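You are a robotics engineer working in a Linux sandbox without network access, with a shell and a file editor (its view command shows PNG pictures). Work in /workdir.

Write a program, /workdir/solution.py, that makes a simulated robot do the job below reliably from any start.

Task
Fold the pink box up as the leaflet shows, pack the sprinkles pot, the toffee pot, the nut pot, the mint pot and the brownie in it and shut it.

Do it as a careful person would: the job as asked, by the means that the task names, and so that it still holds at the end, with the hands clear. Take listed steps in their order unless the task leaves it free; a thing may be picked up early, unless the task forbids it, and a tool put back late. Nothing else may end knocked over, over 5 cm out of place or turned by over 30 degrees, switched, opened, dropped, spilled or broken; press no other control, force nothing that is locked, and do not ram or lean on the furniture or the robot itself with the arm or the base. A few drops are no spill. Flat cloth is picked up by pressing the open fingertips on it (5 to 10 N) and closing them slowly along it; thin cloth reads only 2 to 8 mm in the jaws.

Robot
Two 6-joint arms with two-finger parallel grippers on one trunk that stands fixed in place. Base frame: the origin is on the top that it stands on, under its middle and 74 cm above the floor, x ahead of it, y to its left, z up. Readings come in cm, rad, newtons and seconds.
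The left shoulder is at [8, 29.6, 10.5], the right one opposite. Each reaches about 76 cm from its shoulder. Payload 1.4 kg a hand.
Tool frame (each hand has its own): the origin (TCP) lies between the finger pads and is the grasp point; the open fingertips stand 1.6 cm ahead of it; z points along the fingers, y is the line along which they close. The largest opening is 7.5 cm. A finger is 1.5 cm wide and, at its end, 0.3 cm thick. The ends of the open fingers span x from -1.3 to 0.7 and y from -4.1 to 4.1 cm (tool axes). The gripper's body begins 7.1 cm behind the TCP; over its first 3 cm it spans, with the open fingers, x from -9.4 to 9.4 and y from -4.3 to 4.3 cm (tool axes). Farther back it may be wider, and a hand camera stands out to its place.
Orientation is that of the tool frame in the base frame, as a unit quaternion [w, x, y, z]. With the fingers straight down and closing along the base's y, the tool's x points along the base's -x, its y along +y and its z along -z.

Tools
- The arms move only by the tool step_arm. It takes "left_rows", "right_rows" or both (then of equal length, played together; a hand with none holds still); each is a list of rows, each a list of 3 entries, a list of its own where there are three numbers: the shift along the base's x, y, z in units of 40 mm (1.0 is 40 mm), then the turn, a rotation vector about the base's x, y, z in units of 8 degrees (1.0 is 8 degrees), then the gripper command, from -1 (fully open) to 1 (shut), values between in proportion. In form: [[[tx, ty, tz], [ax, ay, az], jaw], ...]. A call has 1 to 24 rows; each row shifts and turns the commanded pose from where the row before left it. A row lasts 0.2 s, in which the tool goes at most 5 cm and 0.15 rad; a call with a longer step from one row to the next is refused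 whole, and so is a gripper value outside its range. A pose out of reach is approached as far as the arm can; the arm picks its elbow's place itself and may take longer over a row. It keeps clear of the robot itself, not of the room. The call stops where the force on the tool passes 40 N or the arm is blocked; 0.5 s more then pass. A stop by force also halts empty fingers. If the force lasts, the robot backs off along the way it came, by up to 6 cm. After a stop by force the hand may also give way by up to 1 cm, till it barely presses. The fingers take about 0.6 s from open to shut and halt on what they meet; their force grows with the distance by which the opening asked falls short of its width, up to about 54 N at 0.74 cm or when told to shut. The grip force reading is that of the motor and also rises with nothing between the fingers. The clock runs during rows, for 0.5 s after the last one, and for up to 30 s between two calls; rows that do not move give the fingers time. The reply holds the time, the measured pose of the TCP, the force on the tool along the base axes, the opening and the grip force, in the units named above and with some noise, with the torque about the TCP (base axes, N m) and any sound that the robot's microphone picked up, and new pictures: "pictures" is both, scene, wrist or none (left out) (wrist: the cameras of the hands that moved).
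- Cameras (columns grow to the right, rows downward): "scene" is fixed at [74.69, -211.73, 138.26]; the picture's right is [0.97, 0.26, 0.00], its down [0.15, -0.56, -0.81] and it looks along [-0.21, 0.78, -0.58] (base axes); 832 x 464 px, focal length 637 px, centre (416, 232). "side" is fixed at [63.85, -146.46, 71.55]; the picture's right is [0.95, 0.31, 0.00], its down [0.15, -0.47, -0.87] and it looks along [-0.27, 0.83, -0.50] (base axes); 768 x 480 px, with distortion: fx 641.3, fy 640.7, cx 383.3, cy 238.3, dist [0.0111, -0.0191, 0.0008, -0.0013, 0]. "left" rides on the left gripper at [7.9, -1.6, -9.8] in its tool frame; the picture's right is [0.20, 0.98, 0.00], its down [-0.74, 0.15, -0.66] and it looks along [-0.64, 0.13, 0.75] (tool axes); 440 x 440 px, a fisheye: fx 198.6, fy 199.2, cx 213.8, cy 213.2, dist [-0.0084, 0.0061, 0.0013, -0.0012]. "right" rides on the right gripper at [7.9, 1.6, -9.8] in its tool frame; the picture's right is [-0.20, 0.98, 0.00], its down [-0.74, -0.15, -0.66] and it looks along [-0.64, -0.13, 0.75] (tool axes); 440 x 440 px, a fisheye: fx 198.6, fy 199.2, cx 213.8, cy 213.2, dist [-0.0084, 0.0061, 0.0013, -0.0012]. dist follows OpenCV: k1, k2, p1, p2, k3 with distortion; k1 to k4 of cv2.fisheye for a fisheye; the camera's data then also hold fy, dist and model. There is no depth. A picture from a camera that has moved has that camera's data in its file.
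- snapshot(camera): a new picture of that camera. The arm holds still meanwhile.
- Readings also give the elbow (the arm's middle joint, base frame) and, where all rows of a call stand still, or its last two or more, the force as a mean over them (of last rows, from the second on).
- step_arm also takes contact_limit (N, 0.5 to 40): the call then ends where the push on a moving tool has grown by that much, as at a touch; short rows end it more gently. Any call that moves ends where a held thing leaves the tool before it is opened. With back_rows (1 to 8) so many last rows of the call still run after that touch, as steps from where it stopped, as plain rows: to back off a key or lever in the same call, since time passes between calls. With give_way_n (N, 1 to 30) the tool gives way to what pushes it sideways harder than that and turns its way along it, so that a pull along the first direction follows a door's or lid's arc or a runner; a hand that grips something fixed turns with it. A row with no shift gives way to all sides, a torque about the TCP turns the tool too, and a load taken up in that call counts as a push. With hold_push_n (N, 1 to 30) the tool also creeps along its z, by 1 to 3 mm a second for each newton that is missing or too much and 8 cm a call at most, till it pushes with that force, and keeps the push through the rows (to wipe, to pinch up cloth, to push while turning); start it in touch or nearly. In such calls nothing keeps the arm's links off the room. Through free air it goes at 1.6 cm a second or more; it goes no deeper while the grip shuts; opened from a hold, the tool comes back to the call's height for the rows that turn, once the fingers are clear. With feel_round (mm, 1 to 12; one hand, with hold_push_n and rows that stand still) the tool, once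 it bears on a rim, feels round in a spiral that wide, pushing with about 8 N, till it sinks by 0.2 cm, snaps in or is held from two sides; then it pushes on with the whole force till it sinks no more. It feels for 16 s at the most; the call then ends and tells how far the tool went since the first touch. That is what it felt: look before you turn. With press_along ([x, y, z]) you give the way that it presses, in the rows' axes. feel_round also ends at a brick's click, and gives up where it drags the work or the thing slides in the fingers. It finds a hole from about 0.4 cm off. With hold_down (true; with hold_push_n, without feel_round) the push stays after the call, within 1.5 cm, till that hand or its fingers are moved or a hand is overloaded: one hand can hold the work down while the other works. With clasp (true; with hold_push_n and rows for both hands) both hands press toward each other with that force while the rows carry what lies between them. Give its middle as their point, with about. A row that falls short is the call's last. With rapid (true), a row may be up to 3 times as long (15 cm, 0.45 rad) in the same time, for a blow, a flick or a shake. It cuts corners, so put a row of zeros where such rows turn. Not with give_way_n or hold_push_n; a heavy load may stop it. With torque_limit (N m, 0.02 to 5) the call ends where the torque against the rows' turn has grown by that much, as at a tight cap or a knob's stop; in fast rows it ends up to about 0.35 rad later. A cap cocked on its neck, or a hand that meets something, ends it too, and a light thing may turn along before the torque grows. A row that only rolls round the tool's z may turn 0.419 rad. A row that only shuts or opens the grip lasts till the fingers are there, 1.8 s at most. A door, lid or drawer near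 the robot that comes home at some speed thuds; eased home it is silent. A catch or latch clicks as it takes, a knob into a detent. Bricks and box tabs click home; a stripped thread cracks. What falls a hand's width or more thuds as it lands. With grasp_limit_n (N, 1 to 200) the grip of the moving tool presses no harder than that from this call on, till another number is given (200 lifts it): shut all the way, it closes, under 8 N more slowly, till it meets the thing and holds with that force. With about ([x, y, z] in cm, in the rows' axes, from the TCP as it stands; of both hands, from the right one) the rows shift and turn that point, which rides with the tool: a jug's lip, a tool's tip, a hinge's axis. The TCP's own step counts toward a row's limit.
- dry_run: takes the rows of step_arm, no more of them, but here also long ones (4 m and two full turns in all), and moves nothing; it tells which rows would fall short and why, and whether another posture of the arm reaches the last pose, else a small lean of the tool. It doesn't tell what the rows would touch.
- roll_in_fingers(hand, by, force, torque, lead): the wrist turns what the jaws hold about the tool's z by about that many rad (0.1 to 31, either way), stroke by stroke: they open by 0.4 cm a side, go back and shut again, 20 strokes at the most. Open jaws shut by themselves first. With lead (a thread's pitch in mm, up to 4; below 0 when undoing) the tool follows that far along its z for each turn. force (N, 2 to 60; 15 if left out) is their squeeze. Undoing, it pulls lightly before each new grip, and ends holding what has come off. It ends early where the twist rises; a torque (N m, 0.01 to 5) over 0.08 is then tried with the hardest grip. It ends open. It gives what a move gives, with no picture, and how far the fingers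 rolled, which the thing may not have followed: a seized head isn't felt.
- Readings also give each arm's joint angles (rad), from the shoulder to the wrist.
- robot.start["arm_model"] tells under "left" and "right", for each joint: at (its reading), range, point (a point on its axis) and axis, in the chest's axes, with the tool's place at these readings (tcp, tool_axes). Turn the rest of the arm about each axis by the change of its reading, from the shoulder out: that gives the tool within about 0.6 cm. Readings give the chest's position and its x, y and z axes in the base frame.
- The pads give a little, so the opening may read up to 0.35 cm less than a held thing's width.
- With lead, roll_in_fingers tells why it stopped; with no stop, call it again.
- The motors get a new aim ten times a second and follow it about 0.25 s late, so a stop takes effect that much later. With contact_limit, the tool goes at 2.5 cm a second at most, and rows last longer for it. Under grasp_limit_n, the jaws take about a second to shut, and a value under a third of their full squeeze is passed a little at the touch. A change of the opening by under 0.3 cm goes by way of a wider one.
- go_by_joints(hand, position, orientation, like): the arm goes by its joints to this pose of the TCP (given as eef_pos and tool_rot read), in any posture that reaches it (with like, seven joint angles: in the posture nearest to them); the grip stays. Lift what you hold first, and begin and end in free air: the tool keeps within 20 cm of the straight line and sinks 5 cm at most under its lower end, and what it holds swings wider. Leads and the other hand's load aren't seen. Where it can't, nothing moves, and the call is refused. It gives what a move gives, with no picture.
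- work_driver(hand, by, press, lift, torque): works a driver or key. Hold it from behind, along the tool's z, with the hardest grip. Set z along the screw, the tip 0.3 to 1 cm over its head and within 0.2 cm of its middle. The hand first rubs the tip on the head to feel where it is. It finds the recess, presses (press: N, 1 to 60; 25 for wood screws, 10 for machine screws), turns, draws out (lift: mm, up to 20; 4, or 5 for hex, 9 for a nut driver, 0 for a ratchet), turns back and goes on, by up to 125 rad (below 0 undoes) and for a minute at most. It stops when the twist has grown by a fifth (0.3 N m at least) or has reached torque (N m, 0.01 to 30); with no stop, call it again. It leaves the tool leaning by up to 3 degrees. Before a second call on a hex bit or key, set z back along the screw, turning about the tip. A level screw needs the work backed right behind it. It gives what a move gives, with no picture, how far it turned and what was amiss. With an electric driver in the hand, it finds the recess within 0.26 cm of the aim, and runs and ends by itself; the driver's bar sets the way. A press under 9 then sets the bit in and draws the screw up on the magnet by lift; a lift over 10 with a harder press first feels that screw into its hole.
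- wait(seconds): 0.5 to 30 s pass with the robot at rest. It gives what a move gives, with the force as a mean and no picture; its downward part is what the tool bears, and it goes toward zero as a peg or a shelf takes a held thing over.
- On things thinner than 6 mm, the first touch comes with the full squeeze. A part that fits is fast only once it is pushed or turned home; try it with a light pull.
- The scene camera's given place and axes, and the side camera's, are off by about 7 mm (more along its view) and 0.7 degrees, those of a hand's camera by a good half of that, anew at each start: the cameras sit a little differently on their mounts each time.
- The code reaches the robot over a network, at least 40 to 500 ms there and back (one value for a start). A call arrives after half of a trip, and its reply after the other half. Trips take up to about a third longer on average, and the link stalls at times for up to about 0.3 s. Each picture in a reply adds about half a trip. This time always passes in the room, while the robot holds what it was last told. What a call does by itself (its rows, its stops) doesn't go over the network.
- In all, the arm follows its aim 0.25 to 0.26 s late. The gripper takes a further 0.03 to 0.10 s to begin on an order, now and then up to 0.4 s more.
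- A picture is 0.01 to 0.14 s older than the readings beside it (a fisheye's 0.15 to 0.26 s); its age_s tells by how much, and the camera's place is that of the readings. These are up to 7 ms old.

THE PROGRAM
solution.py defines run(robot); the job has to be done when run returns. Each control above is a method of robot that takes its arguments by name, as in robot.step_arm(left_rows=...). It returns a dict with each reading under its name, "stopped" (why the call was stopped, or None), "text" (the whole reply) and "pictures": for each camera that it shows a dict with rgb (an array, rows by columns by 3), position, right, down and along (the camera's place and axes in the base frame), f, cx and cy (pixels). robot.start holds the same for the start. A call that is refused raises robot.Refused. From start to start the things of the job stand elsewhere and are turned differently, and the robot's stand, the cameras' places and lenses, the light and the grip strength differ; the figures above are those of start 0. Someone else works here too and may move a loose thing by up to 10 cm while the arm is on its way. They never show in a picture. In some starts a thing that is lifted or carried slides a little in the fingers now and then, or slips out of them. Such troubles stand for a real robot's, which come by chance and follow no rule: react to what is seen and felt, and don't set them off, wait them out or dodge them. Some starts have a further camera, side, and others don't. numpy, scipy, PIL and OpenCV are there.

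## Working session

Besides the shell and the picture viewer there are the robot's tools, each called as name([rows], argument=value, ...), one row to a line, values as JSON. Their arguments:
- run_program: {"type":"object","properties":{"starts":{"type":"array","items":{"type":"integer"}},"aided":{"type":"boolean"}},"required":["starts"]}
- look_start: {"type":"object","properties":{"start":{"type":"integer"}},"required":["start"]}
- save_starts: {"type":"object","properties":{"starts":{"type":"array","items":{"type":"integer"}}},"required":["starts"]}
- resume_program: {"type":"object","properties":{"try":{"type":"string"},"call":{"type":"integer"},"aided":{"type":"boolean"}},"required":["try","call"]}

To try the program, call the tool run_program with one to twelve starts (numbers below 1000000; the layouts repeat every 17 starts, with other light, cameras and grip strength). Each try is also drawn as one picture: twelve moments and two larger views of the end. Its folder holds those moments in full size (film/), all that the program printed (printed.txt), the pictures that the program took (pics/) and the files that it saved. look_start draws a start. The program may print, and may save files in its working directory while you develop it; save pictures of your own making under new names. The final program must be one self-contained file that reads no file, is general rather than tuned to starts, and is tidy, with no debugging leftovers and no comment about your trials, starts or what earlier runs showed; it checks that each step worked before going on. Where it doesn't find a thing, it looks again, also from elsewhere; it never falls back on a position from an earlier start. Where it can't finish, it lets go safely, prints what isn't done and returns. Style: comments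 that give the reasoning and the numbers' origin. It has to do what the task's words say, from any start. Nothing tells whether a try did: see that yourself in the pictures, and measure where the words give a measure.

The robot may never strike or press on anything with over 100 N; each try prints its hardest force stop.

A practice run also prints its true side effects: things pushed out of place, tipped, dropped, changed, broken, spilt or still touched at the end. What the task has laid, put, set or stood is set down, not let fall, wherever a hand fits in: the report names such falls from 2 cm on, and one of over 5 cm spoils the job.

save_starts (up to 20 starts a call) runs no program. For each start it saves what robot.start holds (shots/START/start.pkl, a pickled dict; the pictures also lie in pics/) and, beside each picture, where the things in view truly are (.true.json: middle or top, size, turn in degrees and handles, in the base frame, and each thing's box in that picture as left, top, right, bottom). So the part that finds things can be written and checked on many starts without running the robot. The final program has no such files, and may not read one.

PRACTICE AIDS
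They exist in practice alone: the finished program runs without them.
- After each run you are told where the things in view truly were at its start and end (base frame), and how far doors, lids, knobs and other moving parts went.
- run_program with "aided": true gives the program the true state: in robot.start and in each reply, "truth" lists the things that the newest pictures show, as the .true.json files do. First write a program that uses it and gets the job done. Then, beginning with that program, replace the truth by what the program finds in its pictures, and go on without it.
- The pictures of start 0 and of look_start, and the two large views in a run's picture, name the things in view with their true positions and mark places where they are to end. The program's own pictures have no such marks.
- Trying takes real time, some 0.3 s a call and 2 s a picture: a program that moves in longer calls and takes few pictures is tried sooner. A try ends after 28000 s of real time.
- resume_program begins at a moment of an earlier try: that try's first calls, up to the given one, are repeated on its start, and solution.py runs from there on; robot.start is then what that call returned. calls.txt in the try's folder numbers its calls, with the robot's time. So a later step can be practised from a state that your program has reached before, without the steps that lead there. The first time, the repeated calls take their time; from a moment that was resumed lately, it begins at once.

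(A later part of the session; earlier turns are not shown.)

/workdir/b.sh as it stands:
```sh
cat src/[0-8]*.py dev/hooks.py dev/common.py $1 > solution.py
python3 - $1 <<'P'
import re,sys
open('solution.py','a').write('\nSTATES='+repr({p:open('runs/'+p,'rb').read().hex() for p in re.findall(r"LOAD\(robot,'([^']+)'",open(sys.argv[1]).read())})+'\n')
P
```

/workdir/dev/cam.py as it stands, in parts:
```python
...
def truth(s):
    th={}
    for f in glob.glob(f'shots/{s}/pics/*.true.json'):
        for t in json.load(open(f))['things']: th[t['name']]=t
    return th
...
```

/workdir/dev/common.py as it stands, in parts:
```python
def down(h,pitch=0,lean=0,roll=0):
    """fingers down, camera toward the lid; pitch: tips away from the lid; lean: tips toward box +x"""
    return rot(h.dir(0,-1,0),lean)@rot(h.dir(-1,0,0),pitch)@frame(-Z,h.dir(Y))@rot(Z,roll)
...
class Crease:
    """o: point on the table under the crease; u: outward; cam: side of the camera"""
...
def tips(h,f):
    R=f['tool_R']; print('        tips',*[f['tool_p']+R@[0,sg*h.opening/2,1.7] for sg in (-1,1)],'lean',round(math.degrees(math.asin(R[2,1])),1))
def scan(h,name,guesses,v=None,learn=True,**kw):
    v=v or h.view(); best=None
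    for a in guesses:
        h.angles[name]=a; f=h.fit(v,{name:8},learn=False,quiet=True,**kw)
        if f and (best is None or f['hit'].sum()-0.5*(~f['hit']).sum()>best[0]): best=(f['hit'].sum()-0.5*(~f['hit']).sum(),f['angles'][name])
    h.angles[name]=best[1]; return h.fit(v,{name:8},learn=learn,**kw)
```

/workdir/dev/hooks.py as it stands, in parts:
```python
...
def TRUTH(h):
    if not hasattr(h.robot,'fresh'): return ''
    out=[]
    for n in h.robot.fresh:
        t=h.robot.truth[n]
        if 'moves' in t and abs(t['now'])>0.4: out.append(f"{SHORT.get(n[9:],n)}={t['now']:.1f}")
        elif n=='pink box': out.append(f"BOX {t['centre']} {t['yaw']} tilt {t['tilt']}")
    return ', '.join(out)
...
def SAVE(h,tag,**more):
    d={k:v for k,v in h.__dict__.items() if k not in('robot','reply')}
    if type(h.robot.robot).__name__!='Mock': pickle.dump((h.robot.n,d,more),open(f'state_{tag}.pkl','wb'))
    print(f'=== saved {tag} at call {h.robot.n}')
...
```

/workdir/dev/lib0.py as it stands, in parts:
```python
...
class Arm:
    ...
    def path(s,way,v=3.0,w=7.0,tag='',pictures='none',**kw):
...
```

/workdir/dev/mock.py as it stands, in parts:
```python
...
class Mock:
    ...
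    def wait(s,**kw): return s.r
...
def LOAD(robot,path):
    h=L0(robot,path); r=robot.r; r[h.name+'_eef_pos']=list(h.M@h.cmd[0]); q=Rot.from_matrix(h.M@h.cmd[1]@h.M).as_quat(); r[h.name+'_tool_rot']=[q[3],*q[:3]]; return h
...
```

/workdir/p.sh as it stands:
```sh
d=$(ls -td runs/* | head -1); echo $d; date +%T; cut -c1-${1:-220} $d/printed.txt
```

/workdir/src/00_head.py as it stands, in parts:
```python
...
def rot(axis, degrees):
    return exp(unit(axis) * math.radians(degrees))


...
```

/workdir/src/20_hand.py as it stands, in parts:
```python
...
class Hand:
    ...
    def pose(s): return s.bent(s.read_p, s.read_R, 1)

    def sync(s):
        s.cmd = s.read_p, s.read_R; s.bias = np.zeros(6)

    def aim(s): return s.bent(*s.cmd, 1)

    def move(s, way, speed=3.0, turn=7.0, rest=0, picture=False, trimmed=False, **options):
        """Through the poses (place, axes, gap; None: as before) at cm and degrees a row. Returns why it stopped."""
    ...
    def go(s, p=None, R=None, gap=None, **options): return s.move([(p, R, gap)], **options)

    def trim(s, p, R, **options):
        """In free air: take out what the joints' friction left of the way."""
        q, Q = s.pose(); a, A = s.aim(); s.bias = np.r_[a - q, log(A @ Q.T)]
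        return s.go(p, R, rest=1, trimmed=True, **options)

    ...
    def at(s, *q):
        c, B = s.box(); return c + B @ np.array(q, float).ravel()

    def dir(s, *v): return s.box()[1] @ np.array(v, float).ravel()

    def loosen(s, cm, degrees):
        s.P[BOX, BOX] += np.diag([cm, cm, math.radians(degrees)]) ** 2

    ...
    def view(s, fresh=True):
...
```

```bash
cd /workdir
cat > dev/e6.py <<'E'
def watch(h,c,guess):
    f=scan(h,c.name,[guess-40,guess-20,guess,guess+20],learn=False,slack=(0.5,2)); tips(h,f)
def run(robot):
    h=LOAD(robot,'029_start3/state_a.pkl'); r=5.92
    def look(name,lo=-60):
        h.go(h.at(-7,-11,9),down(h,15,0,0)); h.loosen(1,2); a=h.angles[name]; scan(h,name,np.arange(a+lo,a+20,15))
    look('earFL')
    c=Crease(h.at(-10.8,-8.8,0),h.dir(-Y),h.dir(X),0); c.name='earFL'
    def clamp(th,d,gap):
        R=c.R(th-90); return c.o+0.15*Z+rot(c.axis,th)@c.u*d,R,gap
    P=clamp(80,3.5,6); h.go(P[0]+5*Z,*P[1:]); h.go(*P); h.go(None,None,0,rest=2,grasp_limit_n=25)
    h.move([clamp(t,3.3,0) for t in range(90,136,5)],turn=4); h.view(); print(TRUTH(h))
    h.robot.wait(seconds=30); h.view(); print(TRUTH(h))
    h.move([clamp(t,3.3,0) for t in range(130,79,-10)],turn=5)
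    h.go(None,None,6,grasp_limit_n=200); h.go(h.aim()[0]+6*Z); look('earFL',-15)
    SAVE(h,'a')
    # the side by the ear's edges
    c=Crease(h.at(-8.65,-9.4,0),h.dir(-X),h.dir(Y),10); c.name='sideL'
    def edge(L,gap):
        return c.o+0.15*Z+rot(c.axis,L)@(c.u*2.68+Z*2.3),c.R(L),gap
    P=edge(0,7); h.go(P[0]+6*Z,*P[1:]); h.go(*P); h.trim(*P[:2]); h.go(None,None,0,rest=2,grasp_limit_n=35)
    for L in (15,30,45,55):
        h.move([edge(t,0) for t in (L-5,L)],turn=4,trimmed=True); h.view(); print(TRUTH(h),h.reply['right_torque'])
    h.move([edge(t,0) for t in (45,35,25)],turn=4,trimmed=True)
    h.go(None,None,7.5,grasp_limit_n=200); p,R=h.pose(); h.go(p-7*R[:,2]); h.angles['sideL']=25; look('sideL',-30)
    SAVE(h,'b')
E
sh b.sh dev/e6.py; python3 dev/mock.py 3 | grep '!!'
```

```text
(no output)
```

resume_program(try="029_start3", call=54, aided=true)

```text
start 3: the program ran to its end; ended at 170 s after 31 calls; force stops 0; side effects: none; picture: runs/030_start3/film.png
truly, at the start (base frame, cm): pink box middle [28.0, -39.6, 0.2], turned 65.0 degrees; sprinkles pot middle [63.9, -45.2, 1.4], turned -133.0 degrees; pink box inside top [27.8, -39.6, 0.3], turned 65.0 degrees; toffee pot middle [25.9, -4.9, 1.4], turned -165.0 degrees; nut pot middle [50.9, -29.2, 1.4], turned 129.0 degrees; mint pot middle [53.1, -51.7, 1.4], turned 152.0 degrees; brownie middle [54.9, -60.0, 1.2], turned -46.0 degrees; pink box left side middle [23.2, -49.8, 0.2], turned to 0.0 degrees (shut 90.0, open 0.0); pink box left back ear middle [12.6, -44.8, 0.2], turned to 0.0 degrees (shut 90.0, open 0.0); black shaft seal middle [28.3, 15.6, 0.7], turned -43.0 degrees; pink box left front ear middle [33.8, -54.8, 0.2], turned to -0.0 degrees (shut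 90.0, open 0.0); pink box back wall middle [17.4, -34.6, 0.2], turned to -0.0 degrees (shut 90.0, open 0.0); pink box left lid wing middle [2.6, -39.0, 0.2], turned to 0.0 degrees (shut 90.0, open 0.0); pink box front wall middle [38.6, -44.6, 0.2], turned to -0.0 degrees (shut 90.0, open 0.0); pink box lid middle [7.2, -29.9, 0.2], turned to 0.0 degrees (shut 90.0, open 0.0); pink box wall top middle [41.2, -45.9, 0.2], turned to -0.0 degrees (shut 90.0, open 0.0)
truly, at the end (base frame, cm): pink box middle [25.9, -38.6, 0.2], turned 62.0 degrees; sprinkles pot middle [63.9, -45.2, 1.4], turned -133.0 degrees; pink box inside top [25.8, -38.5, 0.3], turned 62.0 degrees; toffee pot middle [25.9, -4.9, 1.4], turned -165.0 degrees; nut pot middle [50.9, -29.2, 1.4], turned 129.0 degrees; mint pot middle [53.1, -51.7, 1.4], turned 152.0 degrees; brownie middle [54.9, -60.0, 1.2], turned -46.0 degrees; pink box left front ear middle [29.7, -51.6, 3.8], turned to 79.0 degrees (shut 90.0, open 0.0); pink box front wall middle [36.3, -44.1, 0.2], turned to 0.0 degrees (shut 90.0, open 0.0); pink box wall top middle [38.8, -45.4, 0.2], turned to -0.0 degrees (shut 90.0, open 0.0); pink box inner wall middle [41.4, -46.8, 0.2], turned to -0.0 degrees (shut 90.0, open 0.0); pink box left side middle [20.8, -48.3, 1.2], turned to 25.0 degrees (shut 90.0, open 0.0); black shaft seal middle [28.3, 15.6, 0.7], turned -43.0 degrees; pink box right front ear middle [41.5, -34.2, 0.2], turned to 0.2 degrees (shut 90.0, open 0.0); pink box right side middle [31.1, -28.7, 0.2], turned to 0.8 degrees (shut 90.0, open 0.0); pink box left back ear middle [10.5, -42.8, 1.3], turned to 0.8 degrees (shut 90.0, open 0.0)
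truly, parts that move: pink box left side turns from 90 (shut) to 0 (open) degrees: 0 at the start, -0.2 to 53.6 on the way, 25 at the end; pink box left back ear turns from 90 (shut) to 0 (open) degrees: 0 at the start, 0 to 0.8 on the way, 0.8 at the end; pink box left front ear turns from 90 (shut) to 0 (open) degrees: -0 at the start, -0 to 134.7 on the way, 79 at the end; pink box back wall turns from 90 (shut) to 0 (open) degrees: -0 at the start, -0.1 to 0.2 on the way, -0 at the end; pink box left lid wing turns from 90 (shut) to 0 (open) degrees: 0 at the start, 0 to 0 on the way, 0 at the end; pink box front wall turns from 90 (shut) to 0 (open) degrees: -0 at the start, -0 to 0.2 on the way, 0 at the end; pink box lid turns from 90 (shut) to 0 (open) degrees: 0 at the start, 0 to 0 on the way, 0 at the end; pink box wall top turns from 90 (shut) to 0 (open) degrees: -0 at the start, -0 to -0 on the way, -0 at the end
         t=146 box[ -7.11 -10.66   8.96] err[-0.1   0.35 -0.04] r[ 0.9  0.2 -1.9] F[ 0. -3.  1.] o=5.98/6.00 g=0.1  
#68    fit 240/256 d[ 0.1  0.1 -0.7][ 0.29  0.18 -0.03] tcp[ -6.94 -10.55   8.9 ] box[ 26.92 -38.62] 62.7 earFL=81.6~0.6 | T: BOX [26.0, -39.2, 0.2] 62.0 tilt 0, earFL=80.2, earBL=0.8
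=== saved a at call 68
#69 run:579            t=148 box[-11.43  -9.53   8.45] err[-0.1  -0.11  0.  ] r[-0.7  0.6 -1.2] F[-0.  3. -1.] o=7.0/7.00 g=0.0  
#70 run:579            t=149 box[-11.36  -8.92   2.62] err[-0.02  0.5   0.17] r[ 0.9  0.1 -0.5] F[-0.  0.  1.] o=7.0/7.00 g=0.0  
#71 run:579            t=150 box[-11.41  -9.74   2.3 ] err[-0.1   0.17  0.01] r[ 0.4  0.3 -0.4] F[1. 0. 1.] o=7.0/7.00 g=0.0  
#72 run:579            t=153 box[-11.42  -9.7    2.22] err[-0.1   0.23 -0.07] r[ 0.4  0.3 -0.7] F[1. 2. 0.] o=4.46/0.00 g=33.5  
#73 run:581            t=154 box[-10.16  -9.33   2.91] err[ 0.49  0.09 -0.16] r[ 0.5 -1.9  0.9] F[-0. -1.  0.] o=4.46/0.00 g=34.2  
BOX [25.8, -38.4, 0.3] 63.0 tilt 1, earFL=78.9, sideL=12.4, earBL=0.8 [0.28, -0.08, 0.13]
#75 run:581            t=157 box[-9.35 -9.34  3.39] err[ 0.47  0.08 -0.1 ] r[ 0.4 -2.   0.9] F[-1.  0.  3.] o=4.46/0.00 g=33.6  
BOX [25.8, -38.3, 0.3] 63.0 tilt 1, earFL=79.1, sideL=27.1, earBL=0.8, sideR=0.7 [0.3, -0.09, 0.13]
#77 run:581            t=160 box[-8.59 -9.42  3.48] err[ 0.33 -0.   -0.19] r[ 0.4 -2.   1. ] F[0. 1. 2.] o=4.46/0.00 g=33.8  
BOX [25.8, -38.4, 0.2] 63.0 tilt 0, earFL=78.9, sideL=42.8, earBL=0.8, sideR=0.8 [0.31, -0.12, 0.03]
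#79 run:581            t=162 box[-8.06 -9.43  3.53] err[ 0.24 -0.01 -0.14] r[ 0.3 -1.4  0.6] F[-1.  1.  1.] o=4.46/0.00 g=33.1  
BOX [25.8, -38.5, 0.2] 63.0 tilt 0, earFL=78.7, sideL=53.6, earBL=0.8, sideR=0.8 [0.29, -0.11, 0.04]
#81 run:582            t=165 box[-10.33  -9.32   3.32] err[-0.23  0.1  -0.05] r[-0.2  1.  -0.9] F[-1. -0. -2.] o=4.46/0.00 g=33.5  
#82 run:583            t=166 box[-10.61  -9.42   3.69] err[-0.5   0.02  0.31] r[ 0.1  1.8 -0.1] F[-1.  2.  2.] o=7.48/7.50 g=0.2  
#83 run:583            t=168 box[-7.61 -8.65  9.58] err[-0.11 -0.41 -0.27] r[-0.6  0.1  0.6] F[ 0. -0. -2.] o=7.51/7.50 g=0.0  
#84 run:583            t=169 box[ -7.36 -10.66   8.98] err[-0.35  0.36 -0.02] r[ 0.7  1.4 -1.4] F[ 1.  3. -1.] o=7.51/7.50 g=0.0  
#85    fit 225/237 d[-0.1  0.  -0. ][-0.42 -0.25 -0.04] tcp[ -7.5  -10.98   8.96] box[ 26.91 -38.16] 62.7 sideL=25.2~0.5 | T: BOX [25.9, -38.6, 0.2] 62.0 tilt 0, earFL=79.0, sideL=25.0, sideR=0.8, earBL=0.8
=== saved b at call 85
```

```bash
cd /workdir; sh p.sh 200 | head -24
```

```text
runs/030_start3
19:35:05
#55 run:565            t=92 box[ -6.96 -11.08   8.91] err[ 0.04 -0.07 -0.09] r[-0.2 -0.4 -0.2] F[-1. -4.  0.] o=7.49/7.50 g=0.0  
#56    fit 234/253 d[ 0.1 -0.   0.4][ 0.11 -0.19 -0.03] tcp[ -6.77 -11.26   8.87] box[ 26.98 -38.3 ] 62.0 earFL=70.0~0.9 | T: BOX [26.1, -38.8, 0.2] 61.0 tilt 0, earFL=69.5
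#57 run:569            t=97 box[-11.    -9.35   8.61] err[-0.19  0.08  0.01] r[-0.1  0.4  0.4] F[ 0. -1.  1.] o=5.97/6.00 g=0.0  
#58 run:569            t=98 box[-10.82  -8.88   3.89] err[-0.01  0.55  0.29] r[1.1 0.  0.6] F[-0. -0.  2.] o=5.97/6.00 g=0.1  
#59 run:569            t=100 box[-10.92  -9.22   3.62] err[-0.11  0.24  0.02] r[0.3 0.1 0.4] F[ 1. -1.  0.] o=4.03/0.00 g=0.1  
#60 run:570            t=104 box[-10.8   -6.3    2.42] err[ 0.01  0.18 -0.07] r[ 0.6 -0.3 -0.5] F[-1. -1.  1.] o=0.25/0.00 g=24.8  
BOX [25.8, -38.6, 0.2] 61.0 tilt 0, earFL=134.7
BOX [25.8, -38.6, 0.2] 61.0 tilt 0, earFL=134.7
#64 run:572            t=140 box[-10.91  -9.85   3.36] err[-0.1  -0.45 -0.04] r[-1.9 -0.2  0.4] F[-0.  2. -1.] o=0.25/0.00 g=24.2  
#65 run:573            t=141 box[-10.78  -9.47   3.47] err[ 0.04 -0.04  0.06] r[-0.4 -0.4  0.4] F[ 0.  2. -0.] o=5.98/6.00 g=0.0  
#66 run:573            t=142 box[-10.84  -9.83   9.12] err[-0.01 -0.39 -0.28] r[-1.  -0.1  0.4] F[-0. -0. -1.] o=5.98/6.00 g=0.0  
#67 run:573            t=146 box[ -7.11 -10.66   8.96] err[-0.1   0.35 -0.04] r[ 0.9  0.2 -1.9] F[ 0. -3.  1.] o=5.98/6.00 g=0.1  
#68    fit 240/256 d[ 0.1  0.1 -0.7][ 0.29  0.18 -0.03] tcp[ -6.94 -10.55   8.9 ] box[ 26.92 -38.62] 62.7 earFL=81.6~0.6 | T: BOX [26.0, -39.2, 0.2] 62.0 tilt 0, earFL=80.2, earBL=0.8
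=== saved a at call 68
#69 run:579            t=148 box[-11.43  -9.53   8.45] err[-0.1  -0.11  0.  ] r[-0.7  0.6 -1.2] F[-0.  3. -1.] o=7.0/7.00 g=0.0  
#70 run:579            t=149 box[-11.36  -8.92   2.62] err[-0.02  0.5   0.17] r[ 0.9  0.1 -0.5] F[-0.  0.  1.] o=7.0/7.00 g=0.0  
#71 run:579            t=150 box[-11.41  -9.74   2.3 ] err[-0.1   0.17  0.01] r[ 0.4  0.3 -0.4] F[1. 0. 1.] o=7.0/7.00 g=0.0  
#72 run:579            t=153 box[-11.42  -9.7    2.22] err[-0.1   0.23 -0.07] r[ 0.4  0.3 -0.7] F[1. 2. 0.] o=4.46/0.00 g=33.5  
#73 run:581            t=154 box[-10.16  -9.33   2.91] err[ 0.49  0.09 -0.16] r[ 0.5 -1.9  0.9] F[-0. -1.  0.] o=4.46/0.00 g=34.2  
BOX [25.8, -38.4, 0.3] 63.0 tilt 1, earFL=78.9, sideL=12.4, earBL=0.8 [0.28, -0.08, 0.13]
#75 run:581            t=157 box[-9.35 -9.34  3.39] err[ 0.47  0.08 -0.1 ] r[ 0.4 -2.   0.9] F[-1.  0.  3.] o=4.46/0.00 g=33.6  
BOX [25.8, -38.3, 0.3] 63.0 tilt 1, earFL=79.1, sideL=27.1, earBL=0.8, sideR=0.7 [0.3, -0.09, 0.13]
```

```bash
cd /workdir
cat dev/lay.py; python3 dev/lay.py /tmp/lay.png 0 2 3 4 39 6 7 8
```

```text
import sys; sys.path.insert(0,'dev'); sys.path.insert(0,'.')
import cam, numpy as np, cv2, math
import solution as S
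k=4
def px(P): P=np.atleast_2d(P); return np.round(np.c_[(90-P[:,1])*k,(90-P[:,0])*k]).astype(np.int32)
ims=[]
for s in map(int,sys.argv[2:]):
    st=cam.start(s); t=cam.truth(s)
    im=cam.topview(st['pictures']['scene'],k=k)[...,::-1].copy()
    for n,v in t.items():
        if 'size' in v and 'centre' in v:
            R=S.rot(S.Z,v['yaw'])[:2,:2]; c=np.array(v['centre'][:2])
            if n=='pink box':
                for p in S.PANELS.values(): cv2.polylines(im,[px(np.array(p[3])@R.T+c)],True,(255,0,255),1)
            else:
                q=np.array([(-1,-1),(1,-1),(1,1),(-1,1)])*v['size'][:2]/2
                cv2.polylines(im,[px(q@R.T+c)],True,(0,255,255),1); cv2.putText(im,n[:7],tuple(px(c)[0]),0,0.35,(0,255,255))
    for c,r in (((6,30),60),((6,-30),60),((6,30),5),((6,-30),5),((0,0),4.5)): cv2.circle(im,tuple(px(c)[0]),int(r*k),(255,200,0),1)
    cv2.putText(im,str(s),(5,20),0,0.7,(0,0,255),2); ims.append(im)
while len(ims)%2: ims.append(ims[0]*0)
cv2.imwrite(sys.argv[1],np.vstack([np.hstack(ims[i:i+2]) for i in range(0,len(ims),2)]))
```

View /tmp/lay.png

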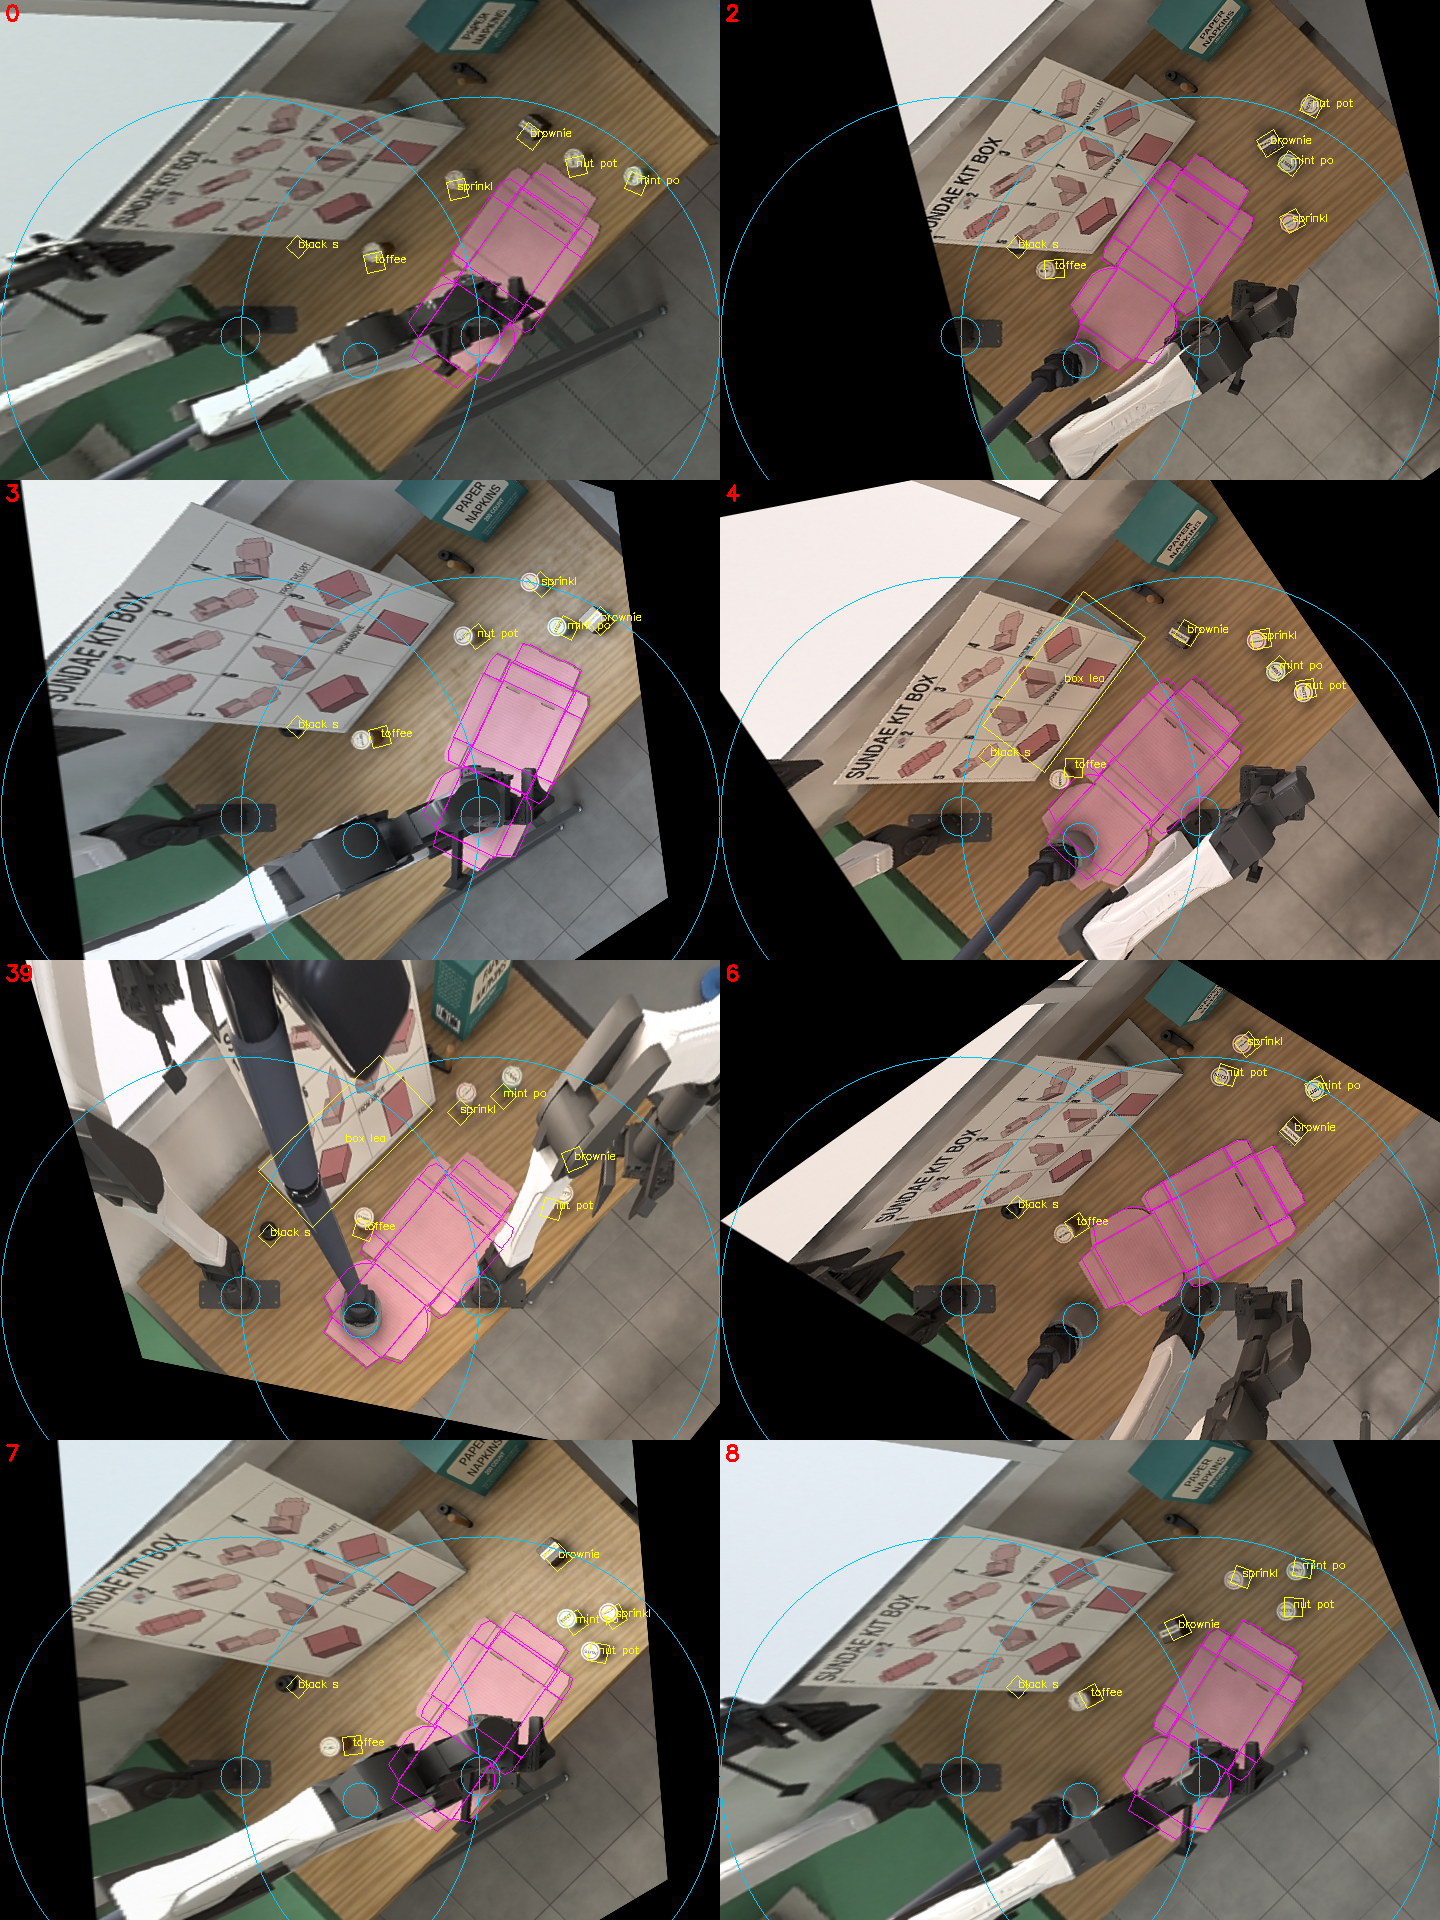

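```bash
cd /workdir; cat > dev/e6.py <<'E'
def run(robot):
    h=LOAD(robot,'030_start3/state_a.pkl'); r=5.92
    def look(name,lo=-60):
        h.go(h.at(-7,-11,9),down(h,15,0,0)); h.loosen(1,2); a=h.angles[name]; scan(h,name,np.arange(a+lo,a+40,15))
    def clamp(th,d,gap):
        c=Crease(h.at(-10.8,-8.8,0),h.dir(-Y),h.dir(X),0)
        R=c.R(th-90); return c.o+0.15*Z+rot(c.axis,th)@c.u*d,R,gap
    look('earFL',-15)
    for to,waits in ((135,[30]*4),(55,[]),(100,[]),(135,[1])):
        a=h.angles['earFL']
        P=clamp(a,3.5,6); h.go(P[0]+5*Z,*P[1:]); h.go(*P); h.go(None,None,0,rest=2,grasp_limit_n=25)
        h.move([clamp(t,3.3,0) for t in np.linspace(a,to,8)],turn=5); h.view(); print('PEAK',TRUTH(h))
        for w in waits: h.robot.wait(seconds=w)
        back=90 if to>90 else 70
        h.move([clamp(t,3.3,0) for t in np.linspace(to,back,5)],turn=5)
        h.go(None,None,6,grasp_limit_n=200); h.go(h.aim()[0]+6*Z); look('earFL',-30)
    h.robot.wait(seconds=30); look('earFL',-15)
E
sh b.sh dev/e6.py; python3 dev/mock.py 3 | grep '!!'
```

```text
   !! margin -0.22 row 13 of 14 run:569 [-0.8   0.71  1.11  1.75  1.73  1.24]
   !! margin -0.12 row 0 of 2 run:569 [-0.8   0.72  1.2   1.66  1.73  1.24]
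   !! margin -0.03 row 0 of 3 run:569 [-0.8   0.74  1.27  1.57  1.73  1.24]
   !! margin -0.02 row 0 of 15 run:570 [-0.8   0.73  1.28  1.56  1.73  1.23]
   !! margin -0.96 row 15 of 16 run:569 [-0.75  1.37  0.24  2.49  1.82  1.37]
   !! margin -0.91 row 0 of 2 run:569 [-0.75  1.41  0.24  2.45  1.82  1.37]
   !! margin -0.87 row 0 of 3 run:569 [-0.75  1.46  0.24  2.4   1.82  1.37]
   !! margin -0.87 row 0 of 8 run:570 [-0.75  1.46  0.24  2.4   1.82  1.37]
   !! margin -0.32 row 0 of 1 view:423 [-0.78  0.98  0.95  1.85  1.77  1.29]
   !! margin -0.32 row 0 of 5 run:573 [-0.78  0.98  0.95  1.85  1.77  1.29]
   !! margin -0.16 row 1 of 2 run:574 [-0.81  0.64  1.17  1.7   1.72  1.22]
   !! margin -0.11 row 0 of 14 run:574 [-0.79  0.61  1.21  1.65  1.73  1.12]
   !! margin -1.25 row 17 of 18 run:569 [-0.73  1.61  0.24  2.79  1.85  1.51]
   !! margin -1.21 row 0 of 2 run:569 [-0.73  1.65  0.24  2.75  1.85  1.51]
   !! margin -1.17 row 0 of 3 run:569 [-0.73  1.69  0.24  2.71  1.85  1.51]
   !! margin -1.17 row 0 of 22 run:570 [-0.73  1.69  0.24  2.7   1.86  1.51]
   !! margin -1.55 row 20 of 21 run:569 [-0.74  1.85  0.24  3.08  1.84  1.64]
   !! margin -1.51 row 0 of 2 run:569 [-0.74  1.9   0.24  3.04  1.84  1.64]
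   !! margin -1.47 row 0 of 3 run:569 [-0.74  1.93  0.24  3.    1.84  1.64]
   !! margin -1.47 row 0 of 36 run:570 [-0.74  1.93  0.24  3.    1.84  1.64]
```

resume_program(try="030_start3", call=68, aided=true)

```text
start 3: the program ran to its end; ended at 383 s after 50 calls; force stops 0; side effects: none; picture: runs/031_start3/film.png
truly, at the start (base frame, cm): pink box middle [28.0, -39.6, 0.2], turned 65.0 degrees; sprinkles pot middle [63.9, -45.2, 1.4], turned -133.0 degrees; pink box inside top [27.8, -39.6, 0.3], turned 65.0 degrees; toffee pot middle [25.9, -4.9, 1.4], turned -165.0 degrees; nut pot middle [50.9, -29.2, 1.4], turned 129.0 degrees; mint pot middle [53.1, -51.7, 1.4], turned 152.0 degrees; brownie middle [54.9, -60.0, 1.2], turned -46.0 degrees; pink box left side middle [23.2, -49.8, 0.2], turned to 0.0 degrees (shut 90.0, open 0.0); pink box left back ear middle [12.6, -44.8, 0.2], turned to 0.0 degrees (shut 90.0, open 0.0); black shaft seal middle [28.3, 15.6, 0.7], turned -43.0 degrees; pink box left front ear middle [33.8, -54.8, 0.2], turned to -0.0 degrees (shut 90.0, open 0.0); pink box back wall middle [17.4, -34.6, 0.2], turned to -0.0 degrees (shut 90.0, open 0.0); pink box left lid wing middle [2.6, -39.0, 0.2], turned to 0.0 degrees (shut 90.0, open 0.0); pink box front wall middle [38.6, -44.6, 0.2], turned to -0.0 degrees (shut 90.0, open 0.0); pink box lid middle [7.2, -29.9, 0.2], turned to 0.0 degrees (shut 90.0, open 0.0); pink box wall top middle [41.2, -45.9, 0.2], turned to -0.0 degrees (shut 90.0, open 0.0)
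truly, at the end (base frame, cm): pink box middle [24.2, -39.8, 0.2], turned 64.0 degrees; sprinkles pot middle [63.9, -45.2, 1.4], turned -133.0 degrees; pink box inside top [24.0, -39.7, 0.3], turned 64.0 degrees; toffee pot middle [25.9, -4.9, 1.4], turned -165.0 degrees; nut pot middle [50.9, -29.2, 1.4], turned 129.0 degrees; mint pot middle [53.1, -51.7, 1.4], turned 152.0 degrees; brownie middle [54.9, -60.0, 1.2], turned -46.0 degrees; pink box left front ear middle [27.4, -53.8, 3.1], turned to 85.6 degrees (shut 90.0, open 0.0); pink box front wall middle [34.7, -44.9, 0.2], turned to -0.0 degrees (shut 90.0, open 0.0); pink box wall top middle [37.3, -46.2, 0.2], turned to -0.0 degrees (shut 90.0, open 0.0); pink box inner wall middle [39.9, -47.4, 0.2], turned to -0.0 degrees (shut 90.0, open 0.0); pink box left side middle [19.3, -49.9, 0.2], turned to 0.9 degrees (shut 90.0, open 0.0); black shaft seal middle [28.3, 15.6, 0.7], turned -43.0 degrees; pink box right front ear middle [39.7, -34.9, 0.2], turned to 0.1 degrees (shut 90.0, open 0.0); pink box right side middle [29.1, -29.7, 0.2], turned to 0.0 degrees (shut 90.0, open 0.0); pink box left back ear middle [8.8, -44.7, 0.2], turned to 0.8 degrees (shut 90.0, open 0.0)
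truly, parts that move: pink box left side turns from 90 (shut) to 0 (open) degrees: 0 at the start, -0.7 to 0.9 on the way, 0.9 at the end; pink box left back ear turns from 90 (shut) to 0 (open) degrees: 0 at the start, 0 to 0.8 on the way, 0.8 at the end; pink box left front ear turns from 90 (shut) to 0 (open) degrees: -0 at the start, -0 to 146.2 on the way, 85.6 at the end; pink box back wall turns from 90 (shut) to 0 (open) degrees: -0 at the start, -0.2 to 0.8 on the way, -0 at the end; pink box left lid wing turns from 90 (shut) to 0 (open) degrees: 0 at the start, 0 to 0 on the way, 0 at the end; pink box front wall turns from 90 (shut) to 0 (open) degrees: -0 at the start, -0 to 0.1 on the way, -0 at the end; pink box lid turns from 90 (shut) to 0 (open) degrees: 0 at the start, 0 to 0 on the way, 0 at the end; pink box wall top turns from 90 (shut) to 0 (open) degrees: -0 at the start, -0 to -0 on the way, -0 at the end
 -0.9] F[-0. -2. -0.] o=0.2/0.00 g=55.9  
PEAK BOX [24.5, -39.1, 0.2] 62.0 tilt 0, earFL=111.1, sideL=0.7, earBL=0.8
#100 run:573            t=321 box[-10.79  -8.03   3.76] err[0.02 0.79 0.3 ] r[-13.7  -0.    0.6] F[ 1.  3. -1.] o=0.25/0.00 g=25.0  
#101 run:574            t=322 box[-10.76  -7.89   3.7 ] err[0.06 0.96 0.24] r[-12.9  -0.    0.5] F[-0. -1.  1.] o=6.05/6.00 g=0.1  
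#102 run:574            t=323 box[-10.99  -8.39   9.47] err[-0.16  0.48  0.01] r[-13.8   0.6   0.5] F[-1. -1. -1.] o=6.05/6.00 g=0.1  
#103 run:574            t=327 box[ -7.28 -10.2    9.  ] err[-0.27  0.81 -0.  ] r[ -0.3 -11.6   1.1] F[ 1.  3. -2.] o=6.05/6.00 g=0.0  
#104    fit 236/270 d[-0.1 -0.  -0.6][ 0.47 -0.24 -0.03] tcp[ -6.81 -10.42   8.99] box[ 25.61 -38.85] 64.4 earFL=81.3~0.8 | T: BOX [24.6, -39.5, 0.2] 64.0 tilt 0, earFL=80.1, sideL=0.7, earBL=0.8
#105 run:569            t=332 box[-10.7   -8.53   8.8 ] err[0.11 0.82 0.19] r[-13.   -0.2   1.6] F[ 2.  3. -1.] o=6.05/6.00 g=0.1  
#106 run:569            t=333 box[-10.42  -8.04   4.03] err[0.39 1.31 0.42] r[-11.5  -0.8   0.6] F[ 0. -0.  1.] o=6.05/6.00 g=0.0  
#107 run:569            t=334 box[-10.64  -8.36   3.82] err[0.18 1.01 0.21] r[-12.5  -0.3   0.5] F[-0. -1. -0.] o=4.09/0.00 g=0.1  
#108 run:570            t=338 box[-10.77  -5.27   2.2 ] err[ 0.04  1.21 -0.29] r[-11.   -0.1  -0.3] F[0. 0. 1.] o=0.26/0.00 g=25.0  
PEAK BOX [23.9, -39.1, 0.3] 63.0 tilt 0, earFL=146.2, earBL=0.8
#111 run:573            t=344 box[-10.74  -8.09   3.72] err[0.07 0.73 0.26] r[-13.6   0.1   0.5] F[1. 2. 0.] o=0.26/0.00 g=25.1  
#112 run:574            t=345 box[-10.74  -7.94   3.7 ] err[0.08 0.9  0.24] r[-12.8   0.1   0.4] F[-1. -1.  0.] o=5.98/6.00 g=0.2  
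#113 run:574            t=346 box[-10.93  -8.41   9.51] err[-0.1   0.46  0.05] r[-13.7   0.6   0.4] F[-0. -1. -1.] o=5.98/6.00 g=0.2  
#114 run:574            t=349 box[ -7.17 -10.28   9.  ] err[-0.16  0.74 -0.01] r[ -0.3 -11.8   1.1] F[ 2.  2. -0.] o=5.98/6.00 g=0.0  
#115    fit 237/272 d[-0.1 -0.  -0.5][ 0.47 -0.15 -0.03] tcp[ -6.8  -10.4    8.97] box[ 25.23 -39.19] 64.9 earFL=87.2~0.6 | T: BOX [24.2, -39.8, 0.2] 64.0 tilt 0, earFL=85.6, sideL=0.9, earBL=0.8
#117 run:575            t=382 box[ -7.07 -10.28   8.99] err[-0.06  0.74 -0.02] r[ -0.2 -11.7   2.2] F[ 2.  4. -1.] o=5.98/6.00 g=0.0  
#118    fit 229/272 d[-0.  -0.   0.4][ 0.12 -0.09 -0.03] tcp[ -6.9  -10.35   8.97] box[ 25.15 -39.28] 64.5 earFL=87.1~0.6 | T: BOX [24.2, -39.8, 0.2] 64.0 tilt 0, earFL=85.6, sideL=0.9, earBL=0.8
```

```bash
cd /workdir; sh p.sh 220 | grep -E 'PEAK|fit|:..:' 
```

```text
19:48:43
#70    fit 235/255 d[0.  0.  0.3][ 0.06 -0.    0.01] tcp[ -7.01 -10.81   9.05] box[ 26.9  -38.68] 62.4 earFL=81.5~0.6 | T: BOX [26.0, -39.1, 0.2] 62.0 tilt 0, earFL=80.1, earBL=0.8
PEAK BOX [25.6, -39.1, 0.2] 61.0 tilt 0, earFL=134.6, sideL=-0.6, earBL=0.8
#84    fit 230/256 d[ 0.   0.  -1.1][ 0.4  -0.01 -0.03] tcp[ -6.86 -10.7    8.89] box[ 26.61 -39.  ] 63.5 earFL=81.6~0.6 | T: BOX [25.7, -39.6, 0.2] 63.0 tilt 0, earFL=80.1, earBL=0.8
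PEAK BOX [25.6, -39.6, 0.2] 64.0 tilt 0, earFL=68.5, earBL=0.8
#94    fit 234/265 d[ 0.1  0.1 -0.4][-0.18 -0.61 -0.06] tcp[ -7.38 -10.59   8.87] box[ 26.09 -38.55] 63.8 earFL=74.3~3.7 | T: BOX [25.1, -39.2, 0.2] 63.0 tilt 0, earFL=80.1, sideL=0.6, earBL=0.8
PEAK BOX [24.5, -39.1, 0.2] 62.0 tilt 0, earFL=111.1, sideL=0.7, earBL=0.8
#104    fit 236/270 d[-0.1 -0.  -0.6][ 0.47 -0.24 -0.03] tcp[ -6.81 -10.42   8.99] box[ 25.61 -38.85] 64.4 earFL=81.3~0.8 | T: BOX [24.6, -39.5, 0.2] 64.0 tilt 0, earFL=80.1, sideL=0.7, earBL=0.8
PEAK BOX [23.9, -39.1, 0.3] 63.0 tilt 0, earFL=146.2, earBL=0.8
#115    fit 237/272 d[-0.1 -0.  -0.5][ 0.47 -0.15 -0.03] tcp[ -6.8  -10.4    8.97] box[ 25.23 -39.19] 64.9 earFL=87.2~0.6 | T: BOX [24.2, -39.8, 0.2] 64.0 tilt 0, earFL=85.6, sideL=0.9, earBL=0.8
#118    fit 229/272 d[-0.  -0.   0.4][ 0.12 -0.09 -0.03] tcp[ -6.9  -10.35   8.97] box[ 25.15 -39.28] 64.5 earFL=87.1~0.6 | T: BOX [24.2, -39.8, 0.2] 64.0 tilt 0, earFL=85.6, sideL=0.9, earBL=0.8
```

```bash
cd /workdir
grep -n "short\|#8[5-9]\|#9[0-2]" runs/031_start3/printed.txt | cut -c1-400 | head; python3 dev/lay.py /tmp/lay.png 9 10 11 12 13 14 15 16; python3 - <<'E'
import sys; sys.path.insert(0,'dev')
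import cam,glob
for s in [0,1,2,3,4,39,6,7,8,9,10,11,12,13,14,15,16,17,18,19,21,35]:
    t=cam.truth(s)
    print(s,[(n[:8],v['centre'][:2],v['yaw'],v['size'] if 'leaf' in n else '') for n,v in t.items() if 'size' in v and 'centre' in v and ('leaf' in n or n=='pink box')])
E
```

```text
13:#85 run:569            t=296 box[-11.03  -9.25   8.59] err[-0.22  0.09 -0.02] r[-0.5  0.4  1.4] F[ 1.  3. -0.] o=6.03/6.00 g=0.1  
14:#86 run:569            t=297 box[-10.76  -8.73   3.88] err[0.05 0.61 0.27] r[ 1.1 -0.2  0.5] F[0. 0. 0.] o=6.03/6.00 g=0.0  
15:#87 run:569            t=298 box[-10.84  -9.09   3.69] err[-0.02  0.27  0.08] r[0.2 0.1 0.5] F[ 0.  1. -1.] o=4.02/0.00 g=0.1  
17:#88 run:570            t=300 box[-10.73 -10.02   3.17] err[0.07 0.69 0.32] r[-13.   -0.5   0.2] F[1. 4. 1.] o=0.2/0.00 g=56.3  ['right hand out of reach, approached as far as the arm can: row 6 (row 6: joint 4 at its end (1 is at the shoulder); short by 0.3 cm and 0.07 rad)']
21:#90 run:573            t=303 box[-10.71  -8.5    3.41] err[0.1  1.45 0.16] r[-10.8   0.3  -0.4] F[-1. -2.  0.] o=0.24/0.00 g=24.4  
22:#91 run:574            t=304 box[-10.83  -8.96   3.37] err[-0.01  1.02  0.12] r[-12.    0.4  -0.3] F[-0. -2.  0.] o=6.02/6.00 g=0.1  
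24:#92 run:574            t=305 box[-10.93  -9.21   9.25] err[-0.1   0.79  0.  ] r[-12.7   0.7  -0.3] F[ 1.  1. -1.] o=6.02/6.00 g=0.1  
0 [('pink box', [26.3, -39.1], 55.0, '')]
1 [('pink box', [24.5, 22.6], -148.0, '')]
2 [('pink box', [30.5, -24.3], 56.0, '')]
3 [('pink box', [28.0, -39.6], 65.0, '')]
4 [('pink box', [21.2, -21.1], 47.0, ''), ('box leaf', [39.7, 4.1], -37.0, [42.0, 19.3, 26.5])]
39 [('pink box', [19.9, -19.2], 50.0, ''), ('box leaf', [44.8, 3.7], -46.0, [42.0, 19.3, 26.5])]
6 [('pink box', [26.8, -35.0], 29.0, '')]
7 [('pink box', [25.7, -34.1], 55.0, '')]
8 [('pink box', [24.2, -37.0], 58.0, '')]
9 [('pink box', [27.6, -28.6], 55.0, '')]
10 [('pink box', [24.4, -39.4], 50.0, '')]
11 [('pink box', [25.6, -36.6], 42.0, '')]
12 [('pink box', [30.0, -38.1], 73.0, '')]
13 [('pink box', [26.5, -34.3], 55.0, '')]
14 [('pink box', [25.5, -36.9], 43.0, '')]
15 [('pink box', [23.6, -38.8], 48.0, '')]
16 [('pink box', [26.8, -27.5], 53.0, ''), ('box leaf', [46.8, -2.1], -48.0, [42.0, 19.3, 26.5])]
17 [('pink box', [26.3, -39.1], 55.0, '')]
18 [('pink box', [24.5, 22.6], -148.0, '')]
19 [('pink box', [30.5, -24.3], 56.0, '')]
21 [('pink box', [21.2, -21.1], 47.0, ''), ('box leaf', [39.7, 4.1], -37.0, [42.0, 19.3, 26.5])]
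35 [('pink box', [24.5, 22.6], -148.0, '')]
```

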